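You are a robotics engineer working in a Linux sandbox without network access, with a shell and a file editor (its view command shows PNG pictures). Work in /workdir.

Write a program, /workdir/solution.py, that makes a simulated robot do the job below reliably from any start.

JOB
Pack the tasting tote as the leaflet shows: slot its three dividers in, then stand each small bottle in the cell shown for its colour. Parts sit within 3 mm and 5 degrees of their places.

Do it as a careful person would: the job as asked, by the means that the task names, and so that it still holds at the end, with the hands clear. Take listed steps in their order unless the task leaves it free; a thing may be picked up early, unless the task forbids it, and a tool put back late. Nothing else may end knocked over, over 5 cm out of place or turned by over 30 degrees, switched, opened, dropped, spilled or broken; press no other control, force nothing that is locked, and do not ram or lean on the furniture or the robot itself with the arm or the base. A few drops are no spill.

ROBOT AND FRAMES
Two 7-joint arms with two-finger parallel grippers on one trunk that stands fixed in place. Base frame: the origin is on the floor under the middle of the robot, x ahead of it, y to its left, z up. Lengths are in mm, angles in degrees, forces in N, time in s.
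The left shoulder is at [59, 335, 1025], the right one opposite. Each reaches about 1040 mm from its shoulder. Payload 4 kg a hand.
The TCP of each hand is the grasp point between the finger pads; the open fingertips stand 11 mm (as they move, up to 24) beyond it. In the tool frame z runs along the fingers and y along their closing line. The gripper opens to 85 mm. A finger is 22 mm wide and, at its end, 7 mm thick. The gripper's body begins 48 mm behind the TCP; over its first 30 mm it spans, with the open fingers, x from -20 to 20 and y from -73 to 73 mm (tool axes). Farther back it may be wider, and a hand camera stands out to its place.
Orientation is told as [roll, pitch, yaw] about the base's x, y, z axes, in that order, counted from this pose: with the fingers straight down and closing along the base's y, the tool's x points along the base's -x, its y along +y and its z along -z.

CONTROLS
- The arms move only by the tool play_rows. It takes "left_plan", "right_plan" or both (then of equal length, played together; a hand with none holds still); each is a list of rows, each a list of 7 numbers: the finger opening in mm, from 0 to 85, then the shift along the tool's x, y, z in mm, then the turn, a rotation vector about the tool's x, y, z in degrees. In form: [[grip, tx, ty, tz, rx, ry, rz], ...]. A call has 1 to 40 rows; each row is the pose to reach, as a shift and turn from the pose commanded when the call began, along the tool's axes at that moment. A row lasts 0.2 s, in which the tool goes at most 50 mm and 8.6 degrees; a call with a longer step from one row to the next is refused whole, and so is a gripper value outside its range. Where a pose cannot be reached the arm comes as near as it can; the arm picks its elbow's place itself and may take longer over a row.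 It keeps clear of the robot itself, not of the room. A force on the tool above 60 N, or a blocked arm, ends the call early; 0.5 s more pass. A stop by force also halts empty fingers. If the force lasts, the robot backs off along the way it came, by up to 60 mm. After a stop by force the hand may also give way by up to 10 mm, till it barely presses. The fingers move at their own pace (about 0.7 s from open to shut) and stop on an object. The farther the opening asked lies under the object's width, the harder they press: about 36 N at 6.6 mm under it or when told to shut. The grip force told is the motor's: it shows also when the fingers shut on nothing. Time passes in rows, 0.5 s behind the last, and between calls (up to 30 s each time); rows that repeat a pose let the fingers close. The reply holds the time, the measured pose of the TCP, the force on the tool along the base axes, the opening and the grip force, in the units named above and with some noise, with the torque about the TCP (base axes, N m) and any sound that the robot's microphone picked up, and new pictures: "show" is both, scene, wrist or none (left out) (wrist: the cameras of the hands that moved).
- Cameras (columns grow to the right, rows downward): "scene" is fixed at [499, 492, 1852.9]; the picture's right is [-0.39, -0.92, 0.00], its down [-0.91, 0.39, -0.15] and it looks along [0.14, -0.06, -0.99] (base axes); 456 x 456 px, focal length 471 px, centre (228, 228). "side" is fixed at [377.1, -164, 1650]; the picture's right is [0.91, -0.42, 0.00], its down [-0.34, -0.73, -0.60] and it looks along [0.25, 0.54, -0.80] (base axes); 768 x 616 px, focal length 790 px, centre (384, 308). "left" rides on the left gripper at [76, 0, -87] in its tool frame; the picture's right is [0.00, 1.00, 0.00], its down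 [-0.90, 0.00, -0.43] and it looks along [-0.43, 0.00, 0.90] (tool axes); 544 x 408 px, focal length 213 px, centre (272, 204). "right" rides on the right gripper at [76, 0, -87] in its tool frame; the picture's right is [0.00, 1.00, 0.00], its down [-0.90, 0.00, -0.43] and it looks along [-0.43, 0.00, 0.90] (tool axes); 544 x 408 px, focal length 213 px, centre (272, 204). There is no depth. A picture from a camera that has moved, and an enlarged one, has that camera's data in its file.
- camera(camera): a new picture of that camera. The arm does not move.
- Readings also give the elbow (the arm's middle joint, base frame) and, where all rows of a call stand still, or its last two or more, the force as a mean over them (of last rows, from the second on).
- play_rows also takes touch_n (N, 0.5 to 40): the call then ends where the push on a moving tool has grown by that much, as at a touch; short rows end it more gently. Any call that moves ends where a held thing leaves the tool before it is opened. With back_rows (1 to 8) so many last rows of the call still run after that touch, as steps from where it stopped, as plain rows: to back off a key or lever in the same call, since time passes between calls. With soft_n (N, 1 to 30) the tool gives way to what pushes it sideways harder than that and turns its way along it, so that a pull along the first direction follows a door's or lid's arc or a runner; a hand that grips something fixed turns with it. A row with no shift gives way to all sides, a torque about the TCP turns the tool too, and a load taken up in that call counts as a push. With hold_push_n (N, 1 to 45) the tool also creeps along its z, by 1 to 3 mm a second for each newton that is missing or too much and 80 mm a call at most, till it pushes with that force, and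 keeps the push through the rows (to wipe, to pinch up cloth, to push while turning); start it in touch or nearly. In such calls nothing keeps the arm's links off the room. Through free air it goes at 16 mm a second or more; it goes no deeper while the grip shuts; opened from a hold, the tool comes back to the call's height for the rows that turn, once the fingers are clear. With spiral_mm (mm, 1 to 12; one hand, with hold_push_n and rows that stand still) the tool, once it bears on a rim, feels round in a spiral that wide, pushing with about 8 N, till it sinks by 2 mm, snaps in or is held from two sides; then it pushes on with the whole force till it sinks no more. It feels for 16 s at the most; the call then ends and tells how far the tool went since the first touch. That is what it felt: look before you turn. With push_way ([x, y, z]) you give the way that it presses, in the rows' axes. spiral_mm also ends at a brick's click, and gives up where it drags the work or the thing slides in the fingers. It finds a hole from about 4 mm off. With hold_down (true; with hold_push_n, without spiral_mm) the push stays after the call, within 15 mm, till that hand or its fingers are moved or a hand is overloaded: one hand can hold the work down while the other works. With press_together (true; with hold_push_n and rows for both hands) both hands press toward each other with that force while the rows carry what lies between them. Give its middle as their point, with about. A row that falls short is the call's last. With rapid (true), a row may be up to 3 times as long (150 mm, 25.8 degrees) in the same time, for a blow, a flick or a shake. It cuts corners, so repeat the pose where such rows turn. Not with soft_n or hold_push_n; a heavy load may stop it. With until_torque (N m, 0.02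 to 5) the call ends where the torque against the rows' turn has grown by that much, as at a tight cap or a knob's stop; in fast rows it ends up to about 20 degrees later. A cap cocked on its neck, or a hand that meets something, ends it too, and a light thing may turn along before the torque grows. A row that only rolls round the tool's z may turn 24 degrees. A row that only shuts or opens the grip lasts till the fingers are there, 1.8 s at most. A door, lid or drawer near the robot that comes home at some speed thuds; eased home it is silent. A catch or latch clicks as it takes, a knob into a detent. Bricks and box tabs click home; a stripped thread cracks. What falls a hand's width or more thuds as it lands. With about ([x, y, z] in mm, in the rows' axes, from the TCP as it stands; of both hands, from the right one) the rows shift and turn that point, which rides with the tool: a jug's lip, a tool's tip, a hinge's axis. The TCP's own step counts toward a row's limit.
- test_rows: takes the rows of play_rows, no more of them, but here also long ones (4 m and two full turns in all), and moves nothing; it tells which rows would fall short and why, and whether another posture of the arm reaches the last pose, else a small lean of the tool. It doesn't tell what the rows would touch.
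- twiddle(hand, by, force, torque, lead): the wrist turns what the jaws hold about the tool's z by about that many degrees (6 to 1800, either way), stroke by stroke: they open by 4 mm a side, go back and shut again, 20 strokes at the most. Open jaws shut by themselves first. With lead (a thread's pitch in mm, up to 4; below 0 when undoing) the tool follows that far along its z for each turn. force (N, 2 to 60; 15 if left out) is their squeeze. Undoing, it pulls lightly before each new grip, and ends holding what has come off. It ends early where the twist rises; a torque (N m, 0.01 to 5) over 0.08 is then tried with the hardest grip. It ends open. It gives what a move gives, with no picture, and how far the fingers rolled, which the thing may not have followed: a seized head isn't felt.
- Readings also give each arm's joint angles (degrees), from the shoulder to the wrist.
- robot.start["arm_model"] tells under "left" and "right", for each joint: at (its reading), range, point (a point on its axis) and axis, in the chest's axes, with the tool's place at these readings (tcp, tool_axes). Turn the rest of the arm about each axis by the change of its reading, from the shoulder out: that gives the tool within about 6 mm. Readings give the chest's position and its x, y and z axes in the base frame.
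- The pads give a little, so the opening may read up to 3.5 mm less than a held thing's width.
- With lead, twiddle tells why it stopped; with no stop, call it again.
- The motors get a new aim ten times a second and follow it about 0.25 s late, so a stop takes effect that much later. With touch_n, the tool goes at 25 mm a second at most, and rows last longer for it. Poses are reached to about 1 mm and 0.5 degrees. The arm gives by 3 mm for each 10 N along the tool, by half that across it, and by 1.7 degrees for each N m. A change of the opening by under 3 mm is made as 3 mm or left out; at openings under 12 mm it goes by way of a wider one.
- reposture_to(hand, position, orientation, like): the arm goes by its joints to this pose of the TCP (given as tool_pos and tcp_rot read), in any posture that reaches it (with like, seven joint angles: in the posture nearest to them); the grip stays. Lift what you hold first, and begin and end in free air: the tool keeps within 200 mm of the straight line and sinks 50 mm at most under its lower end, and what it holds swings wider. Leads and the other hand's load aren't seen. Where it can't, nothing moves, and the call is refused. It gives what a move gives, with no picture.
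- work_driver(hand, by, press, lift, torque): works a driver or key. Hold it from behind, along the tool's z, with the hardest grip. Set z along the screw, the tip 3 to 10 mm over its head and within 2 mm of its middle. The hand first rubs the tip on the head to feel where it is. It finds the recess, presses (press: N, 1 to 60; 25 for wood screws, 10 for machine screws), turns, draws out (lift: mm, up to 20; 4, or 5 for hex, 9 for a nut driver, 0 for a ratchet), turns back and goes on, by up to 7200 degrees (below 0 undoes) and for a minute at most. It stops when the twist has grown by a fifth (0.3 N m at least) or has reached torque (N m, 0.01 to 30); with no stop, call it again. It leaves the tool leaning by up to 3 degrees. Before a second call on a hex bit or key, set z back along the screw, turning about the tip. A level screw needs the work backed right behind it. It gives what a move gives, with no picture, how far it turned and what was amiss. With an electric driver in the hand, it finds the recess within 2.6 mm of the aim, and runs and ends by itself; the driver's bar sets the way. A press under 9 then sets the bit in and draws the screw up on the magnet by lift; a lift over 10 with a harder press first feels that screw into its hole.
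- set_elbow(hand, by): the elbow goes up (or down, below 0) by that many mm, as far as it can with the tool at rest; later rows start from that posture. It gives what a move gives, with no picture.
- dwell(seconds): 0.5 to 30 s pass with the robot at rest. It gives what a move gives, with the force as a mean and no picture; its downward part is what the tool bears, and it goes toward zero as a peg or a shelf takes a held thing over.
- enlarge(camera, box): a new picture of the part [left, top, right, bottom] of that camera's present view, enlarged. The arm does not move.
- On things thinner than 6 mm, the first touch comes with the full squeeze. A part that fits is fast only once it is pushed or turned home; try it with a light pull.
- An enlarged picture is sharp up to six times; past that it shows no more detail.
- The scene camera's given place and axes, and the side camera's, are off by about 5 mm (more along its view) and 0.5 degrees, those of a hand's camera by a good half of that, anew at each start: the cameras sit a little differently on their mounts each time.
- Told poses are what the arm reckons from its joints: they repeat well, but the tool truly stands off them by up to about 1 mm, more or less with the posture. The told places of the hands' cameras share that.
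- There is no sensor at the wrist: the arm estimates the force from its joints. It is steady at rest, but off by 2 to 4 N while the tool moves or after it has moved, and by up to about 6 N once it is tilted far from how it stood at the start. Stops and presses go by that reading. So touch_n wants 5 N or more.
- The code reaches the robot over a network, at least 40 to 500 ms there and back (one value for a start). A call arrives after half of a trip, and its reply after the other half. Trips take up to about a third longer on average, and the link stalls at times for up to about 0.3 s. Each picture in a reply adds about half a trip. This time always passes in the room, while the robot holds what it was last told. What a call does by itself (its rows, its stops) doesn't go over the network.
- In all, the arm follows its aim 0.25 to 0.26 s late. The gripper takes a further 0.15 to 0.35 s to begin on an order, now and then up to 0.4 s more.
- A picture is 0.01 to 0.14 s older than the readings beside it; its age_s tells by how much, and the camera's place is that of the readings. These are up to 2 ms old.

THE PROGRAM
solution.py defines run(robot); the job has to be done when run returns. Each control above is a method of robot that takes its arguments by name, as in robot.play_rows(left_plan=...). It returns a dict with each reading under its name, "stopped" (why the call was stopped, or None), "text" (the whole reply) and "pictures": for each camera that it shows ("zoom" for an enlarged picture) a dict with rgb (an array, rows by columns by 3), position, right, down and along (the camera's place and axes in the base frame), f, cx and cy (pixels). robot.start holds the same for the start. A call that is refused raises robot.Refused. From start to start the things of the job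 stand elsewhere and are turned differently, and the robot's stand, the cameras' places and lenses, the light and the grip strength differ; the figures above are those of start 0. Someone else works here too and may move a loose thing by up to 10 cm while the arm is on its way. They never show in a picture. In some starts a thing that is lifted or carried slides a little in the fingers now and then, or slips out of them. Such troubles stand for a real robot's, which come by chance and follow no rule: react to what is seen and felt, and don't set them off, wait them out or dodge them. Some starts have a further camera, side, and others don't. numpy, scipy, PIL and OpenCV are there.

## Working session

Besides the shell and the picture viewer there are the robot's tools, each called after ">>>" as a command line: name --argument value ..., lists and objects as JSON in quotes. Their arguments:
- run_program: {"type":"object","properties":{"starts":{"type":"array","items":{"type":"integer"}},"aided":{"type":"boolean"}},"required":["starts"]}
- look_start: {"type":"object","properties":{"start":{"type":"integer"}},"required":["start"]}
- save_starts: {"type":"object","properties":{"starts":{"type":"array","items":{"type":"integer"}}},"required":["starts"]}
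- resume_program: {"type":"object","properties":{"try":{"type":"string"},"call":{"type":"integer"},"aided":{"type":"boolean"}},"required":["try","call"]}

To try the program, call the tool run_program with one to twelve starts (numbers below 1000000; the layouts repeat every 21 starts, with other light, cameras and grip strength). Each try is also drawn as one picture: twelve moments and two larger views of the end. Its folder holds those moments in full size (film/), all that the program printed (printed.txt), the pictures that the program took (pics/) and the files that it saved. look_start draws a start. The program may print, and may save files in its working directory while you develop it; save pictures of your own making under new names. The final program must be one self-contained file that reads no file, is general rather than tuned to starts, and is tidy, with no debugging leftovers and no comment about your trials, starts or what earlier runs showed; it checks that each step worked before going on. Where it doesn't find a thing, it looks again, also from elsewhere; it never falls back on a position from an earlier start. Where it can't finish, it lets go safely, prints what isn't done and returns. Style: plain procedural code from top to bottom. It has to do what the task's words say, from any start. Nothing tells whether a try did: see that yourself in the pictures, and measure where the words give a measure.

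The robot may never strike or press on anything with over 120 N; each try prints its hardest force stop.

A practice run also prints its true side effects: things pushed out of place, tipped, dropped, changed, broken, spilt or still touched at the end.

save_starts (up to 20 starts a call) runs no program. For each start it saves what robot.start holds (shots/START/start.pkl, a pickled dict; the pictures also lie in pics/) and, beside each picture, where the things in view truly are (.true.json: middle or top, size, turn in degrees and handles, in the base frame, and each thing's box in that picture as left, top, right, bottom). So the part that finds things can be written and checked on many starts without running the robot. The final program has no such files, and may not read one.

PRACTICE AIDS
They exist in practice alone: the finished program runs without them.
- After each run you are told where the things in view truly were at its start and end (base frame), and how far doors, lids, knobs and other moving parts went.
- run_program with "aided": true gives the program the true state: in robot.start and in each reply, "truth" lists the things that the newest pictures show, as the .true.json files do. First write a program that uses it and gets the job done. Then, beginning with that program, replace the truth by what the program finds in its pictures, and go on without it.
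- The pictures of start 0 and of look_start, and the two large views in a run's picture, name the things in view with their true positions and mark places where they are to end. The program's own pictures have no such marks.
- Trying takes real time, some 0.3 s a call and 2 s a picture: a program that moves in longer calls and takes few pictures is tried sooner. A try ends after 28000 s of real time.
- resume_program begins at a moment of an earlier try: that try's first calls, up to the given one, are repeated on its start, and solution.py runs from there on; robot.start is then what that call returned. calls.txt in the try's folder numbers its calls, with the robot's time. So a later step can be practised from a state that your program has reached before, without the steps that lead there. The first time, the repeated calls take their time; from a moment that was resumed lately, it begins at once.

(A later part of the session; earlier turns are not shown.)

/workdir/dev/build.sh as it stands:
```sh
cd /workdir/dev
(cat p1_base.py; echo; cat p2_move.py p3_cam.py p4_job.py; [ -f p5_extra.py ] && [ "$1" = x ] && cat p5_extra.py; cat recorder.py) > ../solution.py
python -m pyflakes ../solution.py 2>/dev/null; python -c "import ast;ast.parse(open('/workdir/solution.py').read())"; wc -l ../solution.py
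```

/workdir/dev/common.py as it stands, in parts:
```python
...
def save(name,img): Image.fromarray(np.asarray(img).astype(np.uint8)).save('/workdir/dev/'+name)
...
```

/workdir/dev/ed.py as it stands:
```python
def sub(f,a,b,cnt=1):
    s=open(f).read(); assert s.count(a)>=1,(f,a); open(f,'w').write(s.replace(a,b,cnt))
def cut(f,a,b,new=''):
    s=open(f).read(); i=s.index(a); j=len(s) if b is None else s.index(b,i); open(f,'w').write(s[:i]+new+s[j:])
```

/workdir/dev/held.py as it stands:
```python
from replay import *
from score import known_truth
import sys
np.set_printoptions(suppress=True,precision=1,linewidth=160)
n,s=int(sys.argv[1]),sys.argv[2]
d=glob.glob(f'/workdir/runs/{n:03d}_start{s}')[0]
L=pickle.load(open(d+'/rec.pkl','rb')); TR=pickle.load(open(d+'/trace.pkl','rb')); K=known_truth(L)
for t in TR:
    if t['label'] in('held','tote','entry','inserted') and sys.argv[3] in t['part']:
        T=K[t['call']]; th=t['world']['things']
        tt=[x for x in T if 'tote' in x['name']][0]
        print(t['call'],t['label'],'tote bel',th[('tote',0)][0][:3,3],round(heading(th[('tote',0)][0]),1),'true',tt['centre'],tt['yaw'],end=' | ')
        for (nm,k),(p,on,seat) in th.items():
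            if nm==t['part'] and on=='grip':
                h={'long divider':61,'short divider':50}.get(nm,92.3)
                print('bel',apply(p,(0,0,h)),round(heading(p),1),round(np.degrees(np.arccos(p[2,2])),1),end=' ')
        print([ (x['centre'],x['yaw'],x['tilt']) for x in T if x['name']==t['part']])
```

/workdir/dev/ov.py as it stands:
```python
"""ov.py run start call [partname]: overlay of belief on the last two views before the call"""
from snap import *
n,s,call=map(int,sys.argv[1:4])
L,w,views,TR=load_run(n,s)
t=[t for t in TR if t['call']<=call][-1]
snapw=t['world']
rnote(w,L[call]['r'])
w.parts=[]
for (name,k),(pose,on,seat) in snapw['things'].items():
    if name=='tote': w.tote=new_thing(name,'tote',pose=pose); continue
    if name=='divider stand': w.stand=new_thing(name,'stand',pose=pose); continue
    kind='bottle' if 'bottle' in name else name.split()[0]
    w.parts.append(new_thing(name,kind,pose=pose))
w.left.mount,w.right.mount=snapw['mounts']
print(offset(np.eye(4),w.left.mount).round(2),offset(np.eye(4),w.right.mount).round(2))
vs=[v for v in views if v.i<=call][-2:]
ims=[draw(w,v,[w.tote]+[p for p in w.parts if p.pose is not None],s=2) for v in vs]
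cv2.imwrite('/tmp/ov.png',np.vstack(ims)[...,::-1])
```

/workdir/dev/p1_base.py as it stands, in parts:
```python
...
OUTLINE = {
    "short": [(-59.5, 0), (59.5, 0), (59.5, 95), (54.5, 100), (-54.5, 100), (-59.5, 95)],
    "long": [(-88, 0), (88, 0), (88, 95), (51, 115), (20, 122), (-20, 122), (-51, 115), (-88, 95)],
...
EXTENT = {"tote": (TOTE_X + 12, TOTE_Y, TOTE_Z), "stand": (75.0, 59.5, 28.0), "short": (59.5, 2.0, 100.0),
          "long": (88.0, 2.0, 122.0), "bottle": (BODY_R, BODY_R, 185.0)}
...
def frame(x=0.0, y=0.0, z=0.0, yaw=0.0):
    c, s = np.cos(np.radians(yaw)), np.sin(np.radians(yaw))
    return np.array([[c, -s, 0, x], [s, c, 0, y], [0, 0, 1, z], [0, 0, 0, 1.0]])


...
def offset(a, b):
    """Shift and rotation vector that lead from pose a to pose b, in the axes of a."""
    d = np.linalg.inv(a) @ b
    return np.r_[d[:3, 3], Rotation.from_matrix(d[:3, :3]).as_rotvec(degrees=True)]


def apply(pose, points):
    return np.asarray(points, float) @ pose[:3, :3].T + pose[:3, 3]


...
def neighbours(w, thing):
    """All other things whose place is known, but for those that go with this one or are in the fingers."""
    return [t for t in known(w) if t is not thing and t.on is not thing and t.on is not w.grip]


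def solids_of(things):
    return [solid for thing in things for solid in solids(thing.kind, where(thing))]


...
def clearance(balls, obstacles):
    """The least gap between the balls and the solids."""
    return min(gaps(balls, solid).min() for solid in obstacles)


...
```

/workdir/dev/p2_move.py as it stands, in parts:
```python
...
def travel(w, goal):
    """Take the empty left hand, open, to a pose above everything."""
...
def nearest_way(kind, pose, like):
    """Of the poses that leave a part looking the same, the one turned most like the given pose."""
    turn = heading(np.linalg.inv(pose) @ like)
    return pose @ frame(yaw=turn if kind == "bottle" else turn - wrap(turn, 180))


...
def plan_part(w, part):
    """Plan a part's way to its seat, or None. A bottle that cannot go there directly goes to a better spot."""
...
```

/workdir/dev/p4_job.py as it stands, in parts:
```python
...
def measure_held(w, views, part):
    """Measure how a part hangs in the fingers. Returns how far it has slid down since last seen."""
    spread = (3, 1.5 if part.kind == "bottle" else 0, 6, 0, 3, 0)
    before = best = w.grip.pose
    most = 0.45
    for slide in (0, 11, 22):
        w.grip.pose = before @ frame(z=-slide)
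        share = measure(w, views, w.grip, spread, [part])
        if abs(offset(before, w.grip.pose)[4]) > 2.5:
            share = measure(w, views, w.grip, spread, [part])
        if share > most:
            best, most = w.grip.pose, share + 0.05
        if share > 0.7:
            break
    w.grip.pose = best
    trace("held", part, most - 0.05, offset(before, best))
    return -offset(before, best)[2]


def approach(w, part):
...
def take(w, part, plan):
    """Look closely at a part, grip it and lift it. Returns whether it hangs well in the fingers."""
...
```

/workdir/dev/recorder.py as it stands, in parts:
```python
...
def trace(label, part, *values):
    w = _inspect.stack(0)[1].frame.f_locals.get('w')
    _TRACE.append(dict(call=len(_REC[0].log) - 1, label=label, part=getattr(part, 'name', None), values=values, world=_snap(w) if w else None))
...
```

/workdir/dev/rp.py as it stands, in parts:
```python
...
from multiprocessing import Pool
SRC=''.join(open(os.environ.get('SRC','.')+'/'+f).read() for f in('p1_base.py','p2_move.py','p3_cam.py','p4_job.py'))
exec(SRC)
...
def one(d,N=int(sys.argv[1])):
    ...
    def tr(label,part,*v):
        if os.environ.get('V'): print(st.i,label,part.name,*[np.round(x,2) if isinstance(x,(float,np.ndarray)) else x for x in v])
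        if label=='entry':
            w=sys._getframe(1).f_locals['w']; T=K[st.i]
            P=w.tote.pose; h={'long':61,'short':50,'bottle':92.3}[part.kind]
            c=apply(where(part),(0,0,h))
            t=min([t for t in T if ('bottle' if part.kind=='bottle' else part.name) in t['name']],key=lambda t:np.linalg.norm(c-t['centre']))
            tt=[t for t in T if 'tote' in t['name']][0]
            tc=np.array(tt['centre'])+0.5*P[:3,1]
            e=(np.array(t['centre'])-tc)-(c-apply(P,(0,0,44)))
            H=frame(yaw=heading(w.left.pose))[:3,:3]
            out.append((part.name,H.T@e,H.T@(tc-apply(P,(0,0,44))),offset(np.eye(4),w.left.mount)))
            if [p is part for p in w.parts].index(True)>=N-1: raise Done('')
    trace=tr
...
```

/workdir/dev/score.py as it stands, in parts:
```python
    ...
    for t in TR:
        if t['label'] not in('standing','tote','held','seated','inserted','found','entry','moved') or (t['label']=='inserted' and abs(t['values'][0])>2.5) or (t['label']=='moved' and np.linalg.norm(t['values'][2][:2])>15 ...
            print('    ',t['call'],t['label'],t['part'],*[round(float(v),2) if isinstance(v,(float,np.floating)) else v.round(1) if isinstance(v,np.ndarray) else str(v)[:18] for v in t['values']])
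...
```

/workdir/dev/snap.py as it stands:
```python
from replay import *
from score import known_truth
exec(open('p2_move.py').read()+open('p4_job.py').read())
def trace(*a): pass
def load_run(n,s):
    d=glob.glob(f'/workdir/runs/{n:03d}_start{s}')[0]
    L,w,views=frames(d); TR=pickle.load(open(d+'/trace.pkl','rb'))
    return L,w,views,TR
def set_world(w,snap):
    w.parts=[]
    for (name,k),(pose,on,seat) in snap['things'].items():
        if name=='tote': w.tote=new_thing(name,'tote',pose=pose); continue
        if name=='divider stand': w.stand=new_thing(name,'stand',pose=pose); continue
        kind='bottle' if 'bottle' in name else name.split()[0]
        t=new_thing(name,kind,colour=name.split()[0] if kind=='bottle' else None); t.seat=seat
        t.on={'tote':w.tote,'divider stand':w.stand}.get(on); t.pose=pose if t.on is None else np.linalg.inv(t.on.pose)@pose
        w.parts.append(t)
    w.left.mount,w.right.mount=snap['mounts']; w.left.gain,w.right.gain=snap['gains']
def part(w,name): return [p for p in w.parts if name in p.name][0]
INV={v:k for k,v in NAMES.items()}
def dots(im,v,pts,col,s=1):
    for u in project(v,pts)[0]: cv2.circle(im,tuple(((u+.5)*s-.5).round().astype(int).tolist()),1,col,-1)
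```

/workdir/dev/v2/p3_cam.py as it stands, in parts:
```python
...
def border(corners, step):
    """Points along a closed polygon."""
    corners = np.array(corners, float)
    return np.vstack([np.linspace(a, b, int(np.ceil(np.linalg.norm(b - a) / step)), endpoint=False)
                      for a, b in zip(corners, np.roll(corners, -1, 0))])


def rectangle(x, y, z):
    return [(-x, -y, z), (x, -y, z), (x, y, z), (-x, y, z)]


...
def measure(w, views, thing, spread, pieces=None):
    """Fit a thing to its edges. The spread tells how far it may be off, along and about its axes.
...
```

>>> run_program --starts '[82,86,94,95,96,97,98,99,100,101,102,103]' --aided true

```text
start 82: the program ran to its end; ended at 409 s after 246 calls; force stops 0; side effects: none; picture: runs/030_start82/film.png
truly, at the start (base frame, mm): tasting tote middle [706.0, 411.0, 784.0], turned 93.0 degrees; short divider middle [602.0, 625.0, 798.0], turned 19.0 degrees; short divider middle [617.0, 583.0, 798.0], turned 19.0 degrees; long divider middle [588.0, 668.0, 809.0], turned 19.0 degrees; small elderberry bottle middle [600.0, 109.0, 832.0], turned -146.0 degrees; small gooseberry bottle middle [694.0, 193.0, 832.0], turned -124.0 degrees; small raspberry bottle middle [624.0, 19.0, 832.0], turned -141.0 degrees; small dandelion bottle middle [586.0, 267.0, 832.0], turned -173.0 degrees; small blueberry bottle middle [718.0, -38.0, 832.0], turned 38.0 degrees; small rosehip bottle middle [581.0, 384.0, 832.0], turned 100.0 degrees; divider stand middle [603.0, 624.0, 754.0], turned -71.0 degrees
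truly, at the end (base frame, mm): tasting tote middle [707.0, 410.0, 784.0], turned 93.0 degrees; short divider middle [708.0, 382.0, 798.0], turned 3.0 degrees; short divider middle [706.0, 439.0, 798.0], turned 3.0 degrees; long divider middle [707.0, 410.0, 809.0], turned 93.0 degrees; small elderberry bottle middle [681.0, 351.0, 840.0], turned -114.0 degrees; small gooseberry bottle middle [678.0, 408.0, 840.0], turned -92.0 degrees; small raspberry bottle middle [675.0, 465.0, 840.0], turned -93.0 degrees; small dandelion bottle middle [738.0, 355.0, 840.0], turned 173.0 degrees; small blueberry bottle middle [735.0, 410.0, 840.0], turned 86.0 degrees; small rosehip bottle middle [732.0, 468.0, 840.0], turned 132.0 degrees; leaflet middle [1003.0, 282.0, 873.0], turned -86.0 degrees; divider stand middle [602.0, 626.0, 754.0], turned -72.0 degrees
The tote is packed.

start 86: the program ran to its end; ended at 409 s after 225 calls; force stops 0; side effects: none; picture: runs/030_start86/film.png
truly, at the start (base frame, mm): tasting tote middle [713.0, 376.0, 784.0], turned 132.0 degrees; short divider middle [621.0, 608.0, 798.0], turned 8.0 degrees; short divider middle [627.0, 564.0, 798.0], turned 8.0 degrees; long divider middle [615.0, 653.0, 809.0], turned 8.0 degrees; small elderberry bottle middle [611.0, 183.0, 832.0], turned 94.0 degrees; small gooseberry bottle middle [769.0, 177.0, 832.0], turned -131.0 degrees; small raspberry bottle middle [641.0, 45.0, 832.0], turned 55.0 degrees; small dandelion bottle middle [797.0, -12.0, 832.0], turned 47.0 degrees; small blueberry bottle middle [526.0, 410.0, 832.0], turned 109.0 degrees; small rosehip bottle middle [522.0, -76.0, 832.0], turned -62.0 degrees; divider stand middle [622.0, 607.0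, 754.0], turned -82.0 degrees
truly, at the end (base frame, mm): tasting tote middle [713.0, 375.0, 784.0], turned 132.0 degrees; short divider middle [693.0, 396.0, 798.0], turned 42.0 degrees; short divider middle [731.0, 354.0, 798.0], turned 42.0 degrees; long divider middle [712.0, 375.0, 809.0], turned -48.0 degrees; small elderberry bottle middle [729.0, 312.0, 840.0], turned 104.0 degrees; small gooseberry bottle middle [691.0, 356.0, 840.0], turned -120.0 degrees; small raspberry bottle middle [653.0, 398.0, 840.0], turned 93.0 degrees; small dandelion bottle middle [772.0, 349.0, 840.0], turned 104.0 degrees; small blueberry bottle middle [734.0, 394.0, 840.0], turned 154.0 degrees; small rosehip bottle middle [696.0, 436.0, 840.0], turned 10.0 degrees; divider stand middle [621.0, 615.0, 754.0], turned -84.0 degrees; leaflet middle [1032.0, 227.0, 873.0], turned -88.0 degrees
The tote is packed.

start 94: the program ran to its end; ended at 437 s after 225 calls; force stops 0; side effects: none; picture: runs/030_start94/film.png
truly, at the start (base frame, mm): tasting tote middle [668.0, 483.0, 784.0], turned 168.0 degrees; short divider middle [599.0, 676.0, 798.0], turned 5.0 degrees; short divider middle [603.0, 631.0, 798.0], turned 5.0 degrees; long divider middle [595.0, 721.0, 809.0], turned 5.0 degrees; small elderberry bottle middle [603.0, 64.0, 832.0], turned -79.0 degrees; small gooseberry bottle middle [562.0, -27.0, 832.0], turned -92.0 degrees; small raspberry bottle middle [662.0, 322.0, 832.0], turned -125.0 degrees; small dandelion bottle middle [558.0, 324.0, 832.0], turned 119.0 degrees; small blueberry bottle middle [614.0, 216.0, 832.0], turned -66.0 degrees; small rosehip bottle middle [728.0, 62.0, 832.0], turned 38.0 degrees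; divider stand middle [599.0, 675.0, 754.0], turned -85.0 degrees
truly, at the end (base frame, mm): tasting tote middle [668.0, 482.0, 784.0], turned 168.0 degrees; short divider middle [640.0, 487.0, 798.0], turned 78.0 degrees; short divider middle [696.0, 475.0, 798.0], turned 78.0 degrees; long divider middle [668.0, 481.0, 809.0], turned -12.0 degrees; small elderberry bottle middle [717.0, 440.0, 840.0], turned -46.0 degrees; small gooseberry bottle middle [662.0, 452.0, 840.0], turned -45.0 degrees; small raspberry bottle middle [605.0, 464.0, 840.0], turned -108.0 degrees; small dandelion bottle middle [730.0, 495.0, 840.0], turned 136.0 degrees; small blueberry bottle middle [672.0, 508.0, 840.0], turned -63.0 degrees; small rosehip bottle middle [619.0, 520.0, 840.0], turned 40.0 degrees; divider stand middle [599.0, 678.0, 754.0], turned -85.0 degrees
The tote is packed.

start 95: the program ran to its end; ended at 378 s after 229 calls; force stops 0; side effects: none; picture: runs/030_start95/film.png
truly, at the start (base frame, mm): tasting tote middle [706.0, 382.0, 784.0], turned -83.0 degrees; short divider middle [666.0, 616.0, 798.0], turned -27.0 degrees; short divider middle [646.0, 576.0, 798.0], turned -27.0 degrees; long divider middle [686.0, 657.0, 809.0], turned -27.0 degrees; small elderberry bottle middle [691.0, 204.0, 832.0], turned -157.0 degrees; small gooseberry bottle middle [515.0, 161.0, 832.0], turned -38.0 degrees; small raspberry bottle middle [636.0, 45.0, 832.0], turned -69.0 degrees; small dandelion bottle middle [568.0, -88.0, 832.0], turned 3.0 degrees; small blueberry bottle middle [807.0, 74.0, 832.0], turned -72.0 degrees; small rosehip bottle middle [518.0, 460.0, 832.0], turned 64.0 degrees; divider stand middle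 [665.0, 615.0, 754.0], turned -117.0 degrees
truly, at the end (base frame, mm): tasting tote middle [707.0, 384.0, 784.0], turned -82.0 degrees; short divider middle [704.0, 413.0, 798.0], turned 7.0 degrees; short divider middle [711.0, 356.0, 798.0], turned 8.0 degrees; long divider middle [707.0, 385.0, 809.0], turned -82.0 degrees; small elderberry bottle middle [727.0, 444.0, 840.0], turned -134.0 degrees; small gooseberry bottle middle [737.0, 388.0, 840.0], turned -46.0 degrees; small raspberry bottle middle [743.0, 332.0, 840.0], turned -46.0 degrees; small dandelion bottle middle [671.0, 436.0, 840.0], turned 56.0 degrees; small blueberry bottle middle [678.0, 381.0, 840.0], turned -64.0 degrees; small rosehip bottle middle [686.0, 323.0, 840.0], turned 12.0 degrees; divider stand middle [667.0, 618.0, 754.0], turned -117.0 degrees; leaflet middle [974.0, 484.0, 873.0], turned -70.0 degrees
The tote is packed.

start 96: the program ran to its end; ended at 414 s after 247 calls; force stops 0; side effects: none; picture: runs/030_start96/film.png
truly, at the start (base frame, mm): tasting tote middle [742.0, 414.0, 784.0], turned 93.0 degrees; short divider middle [616.0, 624.0, 798.0], turned -18.0 degrees; short divider middle [602.0, 582.0, 798.0], turned -18.0 degrees; long divider middle [630.0, 667.0, 809.0], turned -18.0 degrees; small elderberry bottle middle [612.0, -35.0, 832.0], turned -164.0 degrees; small gooseberry bottle middle [749.0, -84.0, 832.0], turned -1.0 degrees; small raspberry bottle middle [575.0, 51.0, 832.0], turned 156.0 degrees; small dandelion bottle middle [645.0, 184.0, 832.0], turned 100.0 degrees; small blueberry bottle middle [532.0, 256.0, 832.0], turned 16.0 degrees; small rosehip bottle middle [614.0, 418.0, 832.0],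 turned -21.0 degrees; divider stand middle [615.0, 623.0, 754.0], turned -108.0 degrees
truly, at the end (base frame, mm): tasting tote middle [715.0, 413.0, 784.0], turned 94.0 degrees; short divider middle [717.0, 385.0, 798.0], turned 4.0 degrees; short divider middle [712.0, 441.0, 798.0], turned 5.0 degrees; long divider middle [715.0, 413.0, 809.0], turned 94.0 degrees; small elderberry bottle middle [692.0, 353.0, 840.0], turned -130.0 degrees; small gooseberry bottle middle [687.0, 411.0, 840.0], turned 49.0 degrees; small raspberry bottle middle [683.0, 468.0, 840.0], turned -169.0 degrees; small dandelion bottle middle [748.0, 359.0, 840.0], turned 119.0 degrees; small blueberry bottle middle [744.0, 416.0, 840.0], turned 21.0 degrees; small rosehip bottle middle [740.0, 472.0, 840.0], turned -16.0 degrees; leaflet middle [975.0, 440.0, 873.0], turned -90.0 degrees; divider stand middle [617.0, 628.0, 754.0], turned -108.0 degrees
The tote is packed.

start 97: the program ran to its end; ended at 399 s after 236 calls; force stops 0; side effects: none; picture: runs/030_start97/film.png
truly, at the start (base frame, mm): tasting tote middle [730.0, 449.0, 784.0], turned -173.0 degrees; short divider middle [590.0, 738.0, 798.0], turned -18.0 degrees; short divider middle [575.0, 696.0, 798.0], turned -18.0 degrees; long divider middle [604.0, 782.0, 809.0], turned -18.0 degrees; small elderberry bottle middle [637.0, 255.0, 832.0], turned 53.0 degrees; small gooseberry bottle middle [793.0, 171.0, 832.0], turned -62.0 degrees; small raspberry bottle middle [556.0, 406.0, 832.0], turned -166.0 degrees; small dandelion bottle middle [618.0, 75.0, 832.0], turned 74.0 degrees; small blueberry bottle middle [625.0, 166.0, 832.0], turned 19.0 degrees; small rosehip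 bottle middle [788.0, 270.0, 832.0], turned 120.0 degrees; divider stand middle [589.0, 737.0, 754.0], turned -108.0 degrees
truly, at the end (base frame, mm): tasting tote middle [700.0, 444.0, 784.0], turned -173.0 degrees; short divider middle [672.0, 440.0, 798.0], turned 97.0 degrees; short divider middle [729.0, 447.0, 798.0], turned 97.0 degrees; long divider middle [701.0, 443.0, 809.0], turned 7.0 degrees; small elderberry bottle middle [760.0, 422.0, 840.0], turned 76.0 degrees; small gooseberry bottle middle [705.0, 415.0, 840.0], turned -41.0 degrees; small raspberry bottle middle [648.0, 407.0, 840.0], turned 171.0 degrees; small dandelion bottle middle [756.0, 479.0, 840.0], turned 111.0 degrees; small blueberry bottle middle [696.0, 473.0, 840.0], turned 41.0 degrees; small rosehip bottle middle [641.0, 464.0, 840.0], turned 127.0 degrees; divider stand middle [591.0, 742.0, 754.0], turned -108.0 degrees; leaflet middle [981.0, 321.0, 873.0], turned -96.0 degrees
The tote is packed.

start 98: the program ran to its end; ended at 401 s after 227 calls; force stops 0; side effects: none; picture: runs/030_start98/film.png
truly, at the start (base frame, mm): tasting tote middle [673.0, 373.0, 784.0], turned -3.0 degrees; short divider middle [602.0, 528.0, 798.0], turned 6.0 degrees; short divider middle [607.0, 484.0, 798.0], turned 6.0 degrees; long divider middle [597.0, 573.0, 809.0], turned 6.0 degrees; small elderberry bottle middle [616.0, 182.0, 832.0], turned 111.0 degrees; small gooseberry bottle middle [583.0, 16.0, 832.0], turned 78.0 degrees; small raspberry bottle middle [685.0, -70.0, 832.0], turned 102.0 degrees; small dandelion bottle middle [673.0, 97.0, 832.0], turned 150.0 degrees; small blueberry bottle middle [534.0, 138.0, 832.0],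 turned 0.0 degrees; small rosehip bottle middle [534.0, -112.0, 832.0], turned -76.0 degrees; divider stand middle [602.0, 527.0, 754.0], turned -84.0 degrees
truly, at the end (base frame, mm): tasting tote middle [673.0, 373.0, 784.0], turned -3.0 degrees; short divider middle [644.0, 375.0, 798.0], turned 87.0 degrees; short divider middle [701.0, 371.0, 798.0], turned 87.0 degrees; long divider middle [673.0, 373.0, 809.0], turned -3.0 degrees; small elderberry bottle middle [617.0, 404.0, 840.0], turned 138.0 degrees; small gooseberry bottle middle [675.0, 402.0, 840.0], turned 120.0 degrees; small raspberry bottle middle [731.0, 397.0, 840.0], turned 144.0 degrees; small dandelion bottle middle [614.0, 348.0, 840.0], turned 176.0 degrees; small blueberry bottle middle [672.0, 344.0, 840.0], turned 57.0 degrees; small rosehip bottle middle [729.0, 342.0, 840.0], turned -19.0 degrees; divider stand middle [601.0, 534.0, 754.0], turned -84.0 degrees; leaflet middle [989.0, 425.0, 873.0], turned -91.0 degrees
The tote is packed.

start 99: the program ran to its end; ended at 397 s after 222 calls; force stops 0; side effects: none; picture: runs/030_start99/film.png
truly, at the start (base frame, mm): tasting tote middle [738.0, 352.0, 784.0], turned -159.0 degrees; short divider middle [620.0, 555.0, 798.0], turned -8.0 degrees; short divider middle [613.0, 511.0, 798.0], turned -8.0 degrees; long divider middle [626.0, 600.0, 809.0], turned -8.0 degrees; small elderberry bottle middle [712.0, 167.0, 832.0], turned 137.0 degrees; small gooseberry bottle middle [556.0, -8.0, 832.0], turned -176.0 degrees; small raspberry bottle middle [535.0, 268.0, 832.0], turned -11.0 degrees; small dandelion bottle middle [550.0, 85.0, 832.0], turned 77.0 degrees; small blueberry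 bottle middle [626.0, 183.0, 832.0], turned -81.0 degrees; small rosehip bottle middle [649.0, 10.0, 832.0], turned 12.0 degrees; divider stand middle [619.0, 554.0, 754.0], turned -98.0 degrees
truly, at the end (base frame, mm): tasting tote middle [738.0, 353.0, 784.0], turned -158.0 degrees; short divider middle [712.0, 342.0, 798.0], turned -69.0 degrees; short divider middle [765.0, 363.0, 798.0], turned -69.0 degrees; long divider middle [739.0, 352.0, 809.0], turned 21.0 degrees; small elderberry bottle middle [802.0, 346.0, 840.0], turned 159.0 degrees; small gooseberry bottle middle [749.0, 326.0, 840.0], turned -139.0 degrees; small raspberry bottle middle [696.0, 305.0, 840.0], turned 11.0 degrees; small dandelion bottle middle [782.0, 400.0, 840.0], turned 98.0 degrees; small blueberry bottle middle [729.0, 380.0, 840.0], turned -60.0 degrees; small rosehip bottle middle [676.0, 359.0, 840.0], turned 33.0 degrees; divider stand middle [620.0, 555.0, 754.0], turned -98.0 degrees; leaflet middle [998.0, 256.0, 873.0], turned -86.0 degrees
The tote is packed.

start 100: the program ran to its end; ended at 367 s after 223 calls; force stops 0; side effects: none; picture: runs/030_start100/film.png
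truly, at the start (base frame, mm): tasting tote middle [755.0, 417.0, 784.0], turned -6.0 degrees; short divider middle [587.0, 663.0, 798.0], turned -13.0 degrees; short divider middle [577.0, 619.0, 798.0], turned -13.0 degrees; long divider middle [597.0, 707.0, 809.0], turned -13.0 degrees; small elderberry bottle middle [699.0, 267.0, 832.0], turned -17.0 degrees; small gooseberry bottle middle [711.0, -63.0, 832.0], turned 84.0 degrees; small raspberry bottle middle [695.0, 185.0, 832.0], turned 57.0 degrees; small dandelion bottle middle [577.0, 28.0, 832.0], turned 153.0 degrees; small blueberry bottle middle [607.0, 246.0, 832.0], turned -108.0 degrees; small rosehip bottle middle [875.0, 48.0, 832.0], turned 29.0 degrees; divider stand middle [587.0, 661.0, 754.0], turned -103.0 degrees
truly, at the end (base frame, mm): tasting tote middle [755.0, 417.0, 784.0], turned -6.0 degrees; short divider middle [728.0, 420.0, 798.0], turned 84.0 degrees; short divider middle [784.0, 414.0, 798.0], turned 84.0 degrees; long divider middle [756.0, 417.0, 809.0], turned -6.0 degrees; small elderberry bottle middle [702.0, 450.0, 840.0], turned -8.0 degrees; small gooseberry bottle middle [758.0, 446.0, 840.0], turned 123.0 degrees; small raspberry bottle middle [816.0, 439.0, 840.0], turned 81.0 degrees; small dandelion bottle middle [696.0, 395.0, 840.0], turned -168.0 degrees; small blueberry bottle middle [754.0, 388.0, 840.0], turned -99.0 degrees; small rosehip bottle middle [809.0, 382.0, 840.0], turned 68.0 degrees; leaflet middle [1025.0, 405.0, 873.0], turned -79.0 degrees; divider stand middle [588.0, 666.0, 754.0], turned -103.0 degrees
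The tote is packed.

start 101: the program ran to its end; ended at 391 s after 223 calls; force stops 0; side effects: none; picture: runs/030_start101/film.png
truly, at the start (base frame, mm): tasting tote middle [736.0, 365.0, 784.0], turned 72.0 degrees; short divider middle [710.0, 570.0, 798.0], turned -6.0 degrees; short divider middle [705.0, 525.0, 798.0], turned -6.0 degrees; long divider middle [715.0, 615.0, 809.0], turned -6.0 degrees; small elderberry bottle middle [559.0, 1.0, 832.0], turned -32.0 degrees; small gooseberry bottle middle [590.0, 137.0, 832.0], turned 155.0 degrees; small raspberry bottle middle [678.0, -25.0, 832.0], turned -70.0 degrees; small dandelion bottle middle [753.0, 166.0, 832.0], turned -132.0 degrees; small blueberry bottle middle [599.0, 426.0, 832.0], turned 99.0 degrees; small rosehip bottle middle [843.0, 182.0, 832.0], turned -64.0 degrees; divider stand middle [710.0, 568.0, 754.0], turned -96.0 degrees
truly, at the end (base frame, mm): tasting tote middle [737.0, 365.0, 784.0], turned 72.0 degrees; short divider middle [727.0, 338.0, 798.0], turned -18.0 degrees; short divider middle [745.0, 393.0, 798.0], turned -18.0 degrees; long divider middle [736.0, 366.0, 809.0], turned 72.0 degrees; small elderberry bottle middle [690.0, 321.0, 840.0], turned -5.0 degrees; small gooseberry bottle middle [708.0, 373.0, 840.0], turned -178.0 degrees; small raspberry bottle middle [728.0, 429.0, 840.0], turned -28.0 degrees; small dandelion bottle middle [746.0, 303.0, 840.0], turned -115.0 degrees; small blueberry bottle middle [763.0, 357.0, 840.0], turned 97.0 degrees; small rosehip bottle middle [781.0, 411.0, 840.0], turned -52.0 degrees; leaflet middle [1006.0, 248.0, 873.0], turned -88.0 degrees; divider stand middle [710.0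, 572.0, 754.0], turned -96.0 degrees
The tote is packed.

start 102: the program ran to its end; ended at 342 s after 228 calls; force stops 0; side effects: none; picture: runs/030_start102/film.png
truly, at the start (base frame, mm): tasting tote middle [605.0, 335.0, 784.0], turned -106.0 degrees; short divider middle [648.0, 550.0, 798.0], turned 8.0 degrees; short divider middle [654.0, 506.0, 798.0], turned 8.0 degrees; long divider middle [642.0, 595.0, 809.0], turned 8.0 degrees; small elderberry bottle middle [611.0, -42.0, 832.0], turned 8.0 degrees; small gooseberry bottle middle [627.0, 34.0, 832.0], turned -14.0 degrees; small raspberry bottle middle [813.0, 78.0, 832.0], turned -103.0 degrees; small dandelion bottle middle [823.0, 284.0, 832.0], turned -10.0 degrees; small blueberry bottle middle [570.0, 153.0, 832.0], turned -135.0 degrees; small rosehip bottle middle [696.0, 139.0, 832.0], turned -130.0 degrees
truly, at the end (base frame, mm): tasting tote middle [605.0, 335.0, 784.0], turned -106.0 degrees; short divider middle [597.0, 308.0, 798.0], turned -17.0 degrees; short divider middle [614.0, 362.0, 798.0], turned -17.0 degrees; long divider middle [605.0, 335.0, 809.0], turned 74.0 degrees; small elderberry bottle middle [648.0, 380.0, 840.0], turned 37.0 degrees; small gooseberry bottle middle [632.0, 328.0, 840.0], turned 13.0 degrees; small raspberry bottle middle [616.0, 272.0, 840.0], turned -89.0 degrees; small dandelion bottle middle [594.0, 397.0, 840.0], turned -12.0 degrees; small blueberry bottle middle [577.0, 342.0, 840.0], turned -121.0 degrees; small rosehip bottle middle [562.0, 288.0, 840.0], turned -100.0 degrees; divider stand middle [648.0, 551.0, 754.0], turned -82.0 degrees
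The tote is packed.

start 103: the program ran to its end; ended at 386 s after 225 calls; force stops 0; side effects: none; picture: runs/030_start103/film.png
truly, at the start (base frame, mm): tasting tote middle [706.0, 411.0, 784.0], turned 93.0 degrees; short divider middle [602.0, 625.0, 798.0], turned 19.0 degrees; short divider middle [617.0, 583.0, 798.0], turned 19.0 degrees; long divider middle [588.0, 668.0, 809.0], turned 19.0 degrees; small elderberry bottle middle [600.0, 109.0, 832.0], turned -146.0 degrees; small gooseberry bottle middle [694.0, 193.0, 832.0], turned -124.0 degrees; small raspberry bottle middle [624.0, 19.0, 832.0], turned -141.0 degrees; small dandelion bottle middle [586.0, 267.0, 832.0], turned -173.0 degrees; small blueberry bottle middle [718.0, -38.0, 832.0], turned 38.0 degrees; small rosehip bottle middle [581.0, 384.0, 832.0], turned 100.0 degrees; divider stand middle [603.0, 624.0, 754.0], turned -71.0 degrees
truly, at the end (base frame, mm): tasting tote middle [706.0, 411.0, 784.0], turned 93.0 degrees; short divider middle [708.0, 382.0, 798.0], turned 3.0 degrees; short divider middle [705.0, 439.0, 798.0], turned 3.0 degrees; long divider middle [706.0, 411.0, 809.0], turned 93.0 degrees; small elderberry bottle middle [680.0, 351.0, 840.0], turned -112.0 degrees; small gooseberry bottle middle [677.0, 408.0, 840.0], turned -91.0 degrees; small raspberry bottle middle [675.0, 465.0, 840.0], turned -93.0 degrees; small dandelion bottle middle [737.0, 355.0, 840.0], turned 174.0 degrees; small blueberry bottle middle [735.0, 411.0, 840.0], turned 87.0 degrees; small rosehip bottle middle [731.0, 469.0, 840.0], turned 132.0 degrees; leaflet middle [1003.0, 282.0, 873.0], turned -86.0 degrees; divider stand middle [600.0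, 631.0, 754.0], turned -71.0 degrees
The tote is packed.
```

```bash
cd /workdir/dev; sed -i "s/'entry','moved')/'entry','moved','centred')/" score.py; python score.py 30; python t21.py 30 2>/dev/null | head -7; python t20.py 30; python held.py 30 82 long | head -8
```

```text
82 worst 1.5 ok stan 0.56 tote 0.86 held 0.71 seat 0.83 slid [3, -3]
     80 inserted long divider 78.29 stopped in row 9 ( [ 0.1 -0.5 78.3] 0
     86 inserted long divider 77.36 stopped in row 9 ( [-0.1  0.1 77.4] 0
     92 inserted long divider 77.42 stopped in row 9 ( [ 0.6 -0.  77.4] 0
     98 inserted long divider 75.82 stopped in row 9 ( [-1.3  1.8 75.8] 0
86 worst 2.4 ok stan 0.55 tote 0.97 held 0.64 seat 0.82 slid [4, 3, -2]
94 worst 2.6 ok stan 0.51 tote 0.82 held 0.64 seat 0.76 slid [2]
95 worst 1.6 ok stan 0.61 tote 0.91 held 0.64 seat 0.81 slid []
     82 inserted long divider 76.85 stopped in row 9 ( [ 0.3 -0.7 76.9] 0
96 worst 2.3 ok stan 0.63 tote 0.90 held 0.65 seat 0.80 slid []
     36 inserted short divider 77.0 stopped in row 5 ( [ 0.5 -0.4 77. ] 0
     64 inserted short divider 76.21 stopped in row 5 ( [ 0.5  0.  76.2] 0
97 worst 2.9 ok stan 0.65 tote 0.88 held 0.74 seat 0.81 slid []
98 worst 2.0 ok stan 0.55 tote 0.86 held 0.72 seat 0.84 slid []
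99 worst 2.0 ok stan 0.57 tote 0.86 held 0.70 seat 0.85 slid []
100 worst 2.3 ok stan 0.63 tote 0.92 held 0.74 seat 0.78 slid []
101 worst 2.2 ok stan 0.63 tote 0.95 held 0.61 seat 0.78 slid []
102 worst 1.9 ok stan 0.61 tote 0.92 held 0.64 seat 0.84 slid []
     80 inserted long divider 4.72 stopped in row 24  [-0.   0.2  4.7] 0
103 worst 1.8 ok stan 0.71 tote 0.82 held 0.74 seat 0.85 slid []
72
entry, down, opened, lifted, seen, gap, lean
[-0.39 -0.38 -0.46 -0.28  0.08 -0.45  0.08 -0.45  0.15 -0.23  0.94 25.44]
[0.76 0.75 0.74 0.84 0.92 0.9  0.92 0.9  0.74 0.72 0.33 1.9 ]
final norm pct [1.3 1.9 2.4 2.8]
seen norm pct [0.9 1.7 1.9 2.3]
seen-true [0.07 0.21] [0.55 0.52]
030_start82 80 long d gap 78 err [-3.  -1.4] F [-1.5 -1.7  0.2] M [ 0.23 -0.03 -0.03] turn [np.float64(1.0)]
030_start82 86 long d gap 77 err [-3.  -1.4] F [-0.2 -0.1 -0.2] M [ 0.12  0.01 -0.03] turn [np.float64(0.6)]
030_start82 92 long d gap 77 err [-2.  -0.4] F [-1.8  1.2  0.7] M [-0.18 -0.21  0.03] turn [np.float64(1.6)]
030_start82 98 long d gap 76 err [-3.1 -2.4] F [1.5 1.5 1. ] M [-0.03 -0.05 -0.06] turn [np.float64(-0.0)]
030_start95 82 long d gap 77 err [-1.9  0.8] F [-1.6  0.3  0.9] M [-0.15 -0.3   0.11] turn [np.float64(2.0)]
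030_start96 36 short  gap 77 err [1.1 1.5] F [-1.3  1.3 -0.3] M [-0.15 -0.02 -0.01] turn [np.float64(-0.3)]
030_start96 64 short  gap 76 err [1.1 1.4] F [-0.5  1.  -0.1] M [-0.08  0.14  0.09] turn [np.float64(0.0)]
75 held tote bel [706.5 410.5 740. ] 92.6 true [706.0, 411.0, 784.0] 93.0 | bel [589.5 669.5 837.3] 18.3 0.5 [([587.0, 669.0, 838.0], 18.0, 0)]
78 tote tote bel [706.6 411.1 740. ] 92.6 true [706.0, 411.0, 784.0] 93.0 | bel [706.5 410.8 934.5] 47.6 0.4 [([705.0, 409.0, 936.0], 48.0, 0)]
78 held tote bel [706.8 411.2 740. ] 92.6 true [706.0, 411.0, 784.0] 93.0 | bel [706.9 411.3 934.8] 47.6 0.3 [([705.0, 409.0, 936.0], 48.0, 0)]
79 entry tote bel [706.8 411.2 740. ] 92.6 true [706.0, 411.0, 784.0] 93.0 | bel [706.8 410.9 917.4] 92.8 0.1 [([707.0, 408.0, 918.0], 93.0, 0)]
80 inserted tote bel [706.8 411.2 740. ] 92.6 true [706.0, 411.0, 784.0] 93.0 | bel [706.7 411.2 887.3] 92.8 0.4 [([707.0, 408.0, 889.0], 93.0, 1)]
84 tote tote bel [706.9 411.4 740. ] 92.6 true [706.0, 411.0, 784.0] 93.0 | bel [707.2 411.5 934.5] 47.7 0.3 [([705.0, 409.0, 935.0], 48.0, 1)]
84 held tote bel [707.  411.4 740. ] 92.6 true [706.0, 411.0, 784.0] 93.0 | bel [706.9 411.2 934.1] 47.7 0.9 [([705.0, 409.0, 935.0], 48.0, 1)]
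85 entry tote bel [707.  411.4 740. ] 92.6 true [706.0, 411.0, 784.0] 93.0 | bel [707.5 411.  916.9] 92.5 0.2 [([707.0, 408.0, 919.0], 93.0, 0)]
```

```bash
cd /workdir/dev; python ov.py 30 82 78; python -c "
import cv2,numpy as np
im=cv2.imread('/tmp/ov.png'); a=im[100:600,330:750]; b=im[860:1360,330:750]; cv2.imwrite('/tmp/ov.png',cv2.resize(np.hstack([a,b]),None,fx=1.7,fy=1.7,interpolation=cv2.INTER_CUBIC))"
```

```text
[ 2.39 -0.97 -0.11 -0.01  0.19 -0.15] [-0.65 -0.41 -0.01 -0.22 -0.    0.15]
```

View /tmp/ov.png

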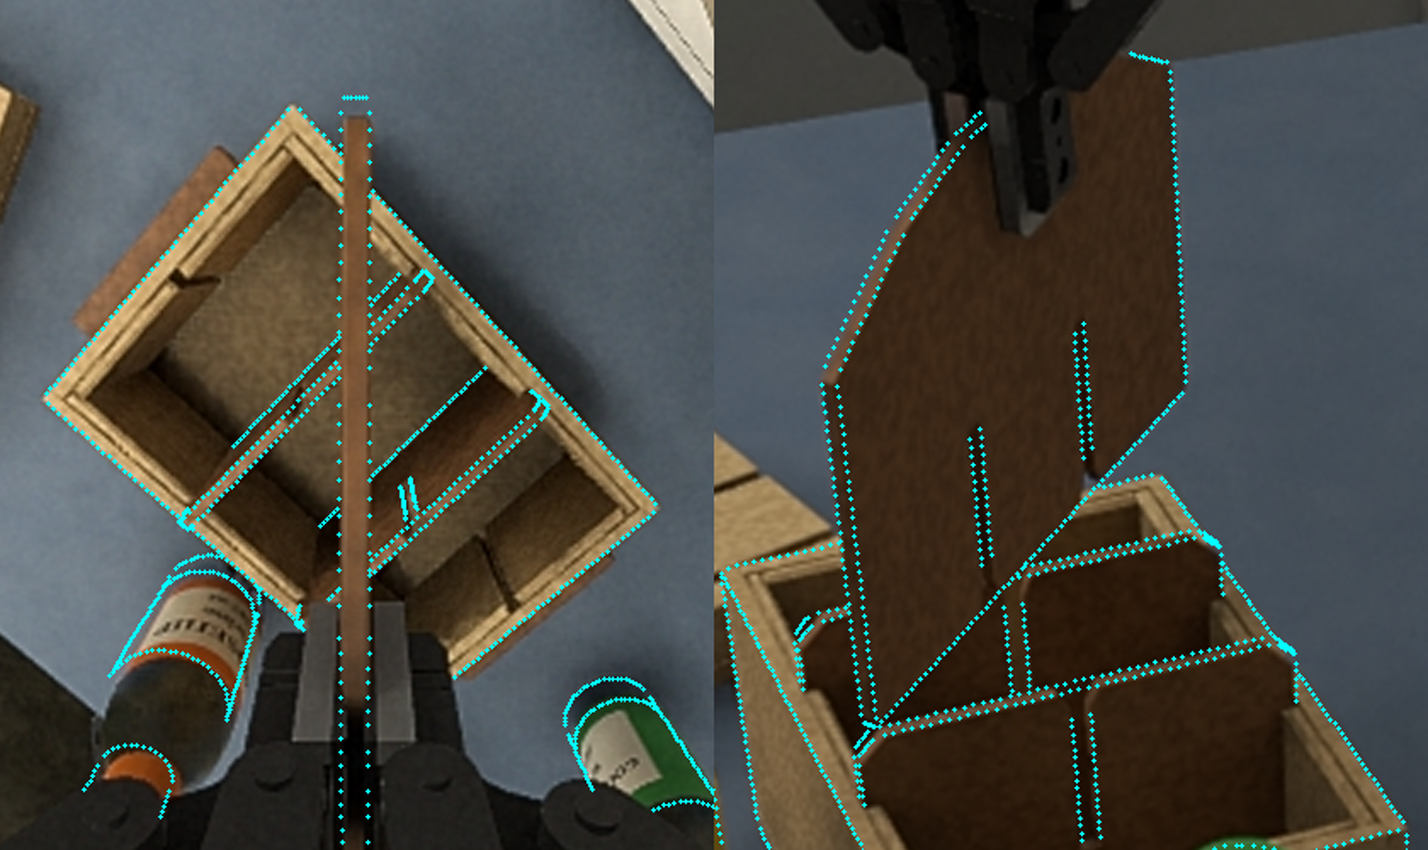

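```bash
cd /workdir/dev; cp p[1-4]_*.py v2/; python - <<'E'
from ed import *
sub('p4_job.py','''    w.grip.pose = best
''','''    w.grip.pose = best
    if part.kind != "bottle":
        measure(w, views[:1], w.grip, (3, 0, 0, 0, 0, 0), [part])
        trace("endwise", part, offset(best, w.grip.pose)[0])
''')
sub('rp.py',"            if [p is part","            if 0: pass\n            if [p is part")
E
export OMP_NUM_THREADS=1 J=2; OUT=/tmp/rp1.pkl python rp.py 3 27 28 26 18 30 > /tmp/o1.txt;  SRC=v2 OUT=/tmp/rp0.pkl python rp.py 3 27 28 26 18 30 > /tmp/o0.txt; tail -2 /tmp/o0.txt;  tail -2 /tmp/o1.txt
```

```text
short 96 mean [-0.29  0.11 -0.19] sd [0.8  0.64 0.66] max [2.2 1.6 2. ]
long 40 mean [-0.19 -0.23  0.44] sd [1.08 0.64 1.  ] max [3.4 1.4 4.3]
short 96 mean [-1.73  0.11 -0.19] sd [1.29 0.64 0.65] max [4.7 1.6 2.3]
long 40 mean [-0.16 -0.23  0.42] sd [0.58 0.64 1.  ] max [1.3 1.4 4.3]
```

```bash
cd /workdir/dev; for s in 98 100; do python ov.py 30 $s 34; cp /tmp/ov.png /tmp/ov$s.png; done; python -c "
from snap import *
ims=[]
for s in (98,100):
    L,w,views,TR=load_run(30,s); v=[v for v in views if v.i<=34][-2:]
    o=cv2.imread('/tmp/ov%d.png'%s)[...,::-1]
    a=cv2.resize(v[0].rgb.astype(np.uint8),None,fx=2,fy=2,interpolation=cv2.INTER_CUBIC); b=cv2.resize(v[1].rgb.astype(np.uint8),None,fx=2,fy=2,interpolation=cv2.INTER_CUBIC)
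    ims.append(np.hstack([o[150:750,444:644],a[150:750,444:644],(b[0:600,300:850]*1.5).clip(0,255),o[816:1416,300:850]]))
save('m.png',np.vstack(ims))"
```

```text
[-0.32  0.44  4.75 -0.27  0.03 -0.02] [ 0.93  0.22 -0.38 -0.1   0.15  0.22]
[-1.23  1.27  4.21 -0.07  0.03 -0.05] [ 0.22 -1.47  1.25  0.04 -0.21  0.24]
```

View /workdir/dev/m.png

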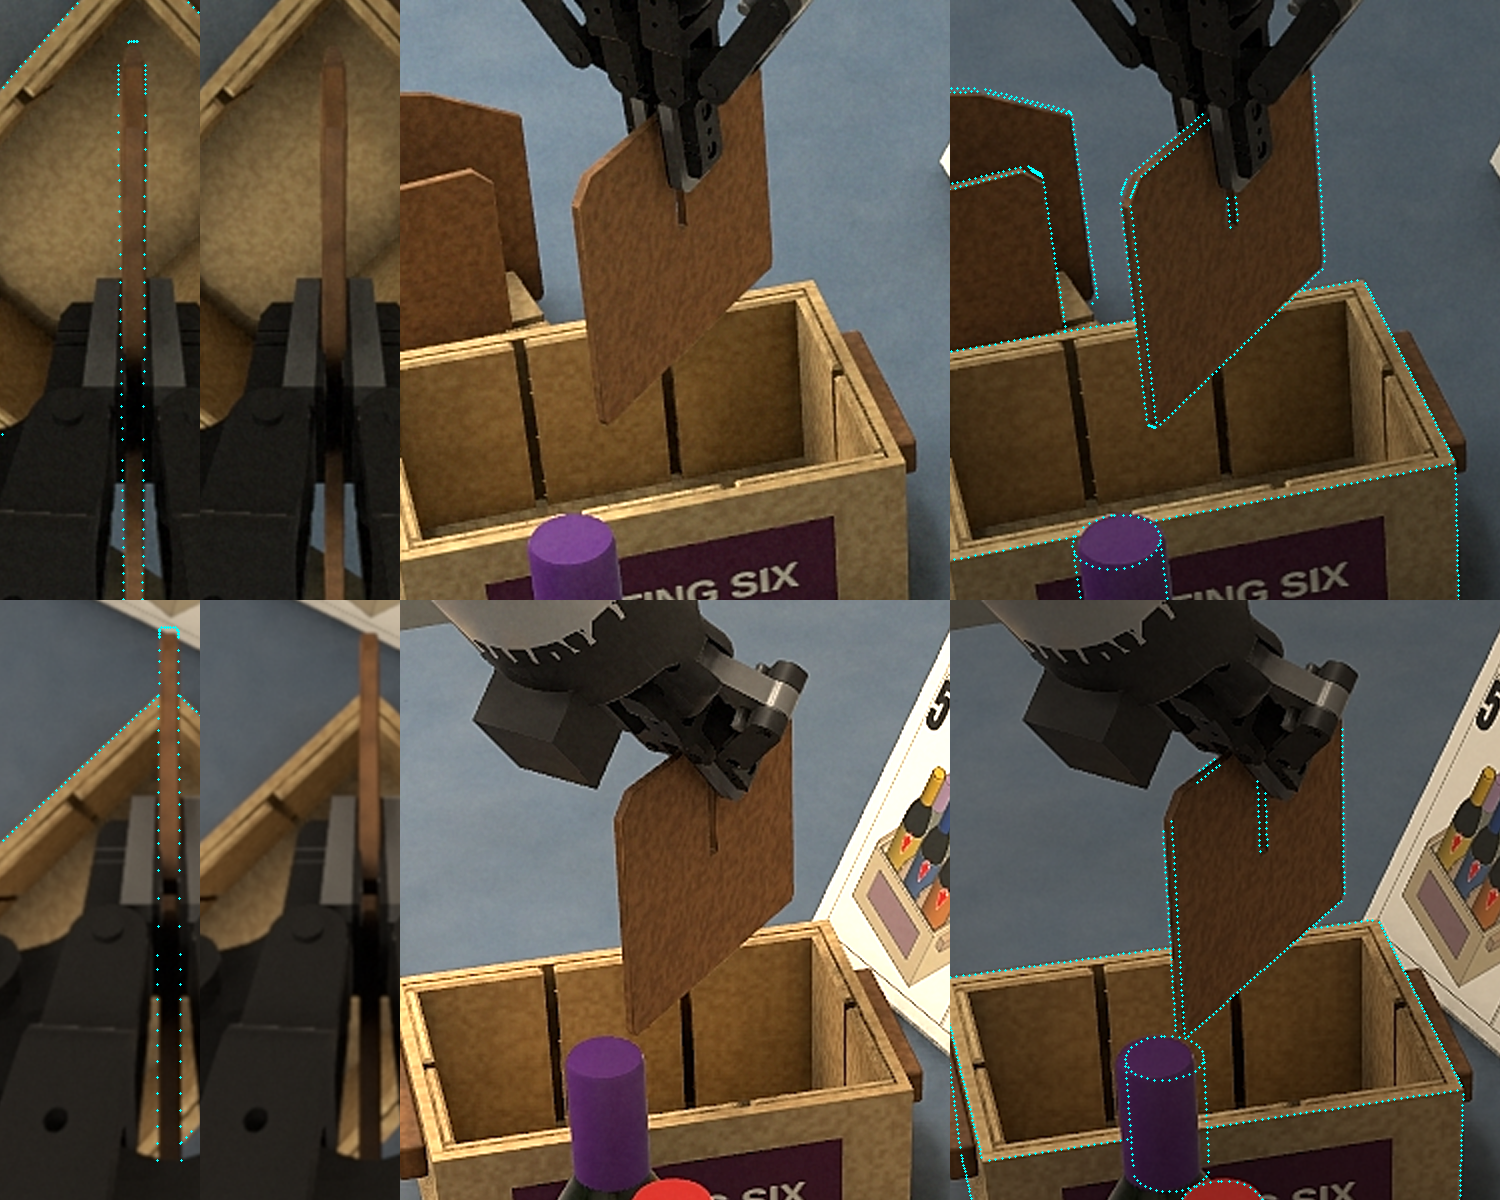

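```bash
cd /workdir/dev; python - <<'E'
from ed import *
sub('p4_job.py','''    if part.kind != "bottle":
        measure(w, views[:1], w.grip, (3, 0, 0, 0, 0, 0), [part])
''','''    if part.kind == "long":  # Its end lies right under the left camera, which places it best.
        measure(w, views[:1], w.grip, (3, 0, 0, 0, 0, 0), [part])
''')
E
export OMP_NUM_THREADS=1 J=2; for c in 8 10; do mkdir -p /tmp/c$c; cp p[1-4]_*.py /tmp/c$c/; python - <<E
from ed import *
c=$c
sub('/tmp/c$c/p1_base.py','(59.5, 95), (54.5, 100), (-54.5, 100), (-59.5, 95)',f'(59.5, {100-c}), ({59.5-c}, 100), ({c-59.5}, 100), (-59.5, {100-c})')
E
SRC=/tmp/c$c OUT=/tmp/rp1.pkl python rp.py 2 27 28 26 18 30 | tail -1; done
```

```text
short 92 mean [-0.16  0.09 -0.33] sd [0.65 0.64 0.55] max [1.8 1.6 1.9]
short 92 mean [-0.15  0.09 -0.76] sd [0.71 0.64 0.76] max [1.9 1.6 4.9]
```

```bash
cd /workdir/dev; python - <<'E'
from ed import *
sub('p1_base.py','(59.5, 95), (54.5, 100), (-54.5, 100), (-59.5, 95)','(59.5, 92), (51.5, 100), (-51.5, 100), (-59.5, 92)')
E
cp p5_extra.py p5_drop.py; cat > p5_extra.py <<'E'


import zlib as _zlib
_M = {}
def _shift(w, thing):
    rng = _M['rng']
    for _ in range(300):
        d = rng.uniform(35, 100); a = rng.uniform(0, 6.3)
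        pose = frame(d * np.cos(a), d * np.sin(a)) @ thing.pose @ frame(yaw=0 if thing.kind == 'bottle' else rng.uniform(-25, 25))
        x, y, z = EXTENT[thing.kind]
        pts = np.insert(apply(pose, border(rectangle(x + 12 * (thing.kind == 'stand'), y + 25 * (thing.kind == 'stand'), 20), 12)), 3, 0, axis=1)
        if 520 < pose[0, 3] < (760 if thing.kind != 'bottle' else 840) and clearance(pts, solids_of(neighbours(w, thing))) > 15:
            trace('MOVER', thing, offset(thing.pose, pose)); thing.pose = pose; return
def _hook(name):
    real = globals()[name]
    def f(w, part, *a):
        if not _M:
            rng = _M['rng'] = np.random.default_rng(_zlib.crc32(w.robot.start['pictures']['scene']['rgb'].tobytes()))
            _M['ev'] = {(int(n), str(rng.choice(['approach', 'approach', 'take', 'put']))) for n in rng.choice(9, 4, replace=False)}
        key = ([p is part for p in w.parts].index(True), name)
        if key in _M['ev']:
            _M['ev'].remove(key)
            if name == 'put' or name == 'approach' and _M['rng'].random() < 0.25:
                _shift(w, w.tote)
                if name == 'put': a[0].goal = nearest_way(part.kind, w.tote.pose @ part.seat, a[0].goal)
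            else:
                _shift(w, part.on or part)
                if name == 'take':
                    plan = plan_part(w, part)
                    if plan: travel(w, plan.take[-1]); a = (plan,)
        return real(w, part, *a)
    globals()[name] = f
for _n in ('approach', 'take', 'put'): _hook(_n)
E
sh build.sh x
```

```text
1491 ../solution.py
```

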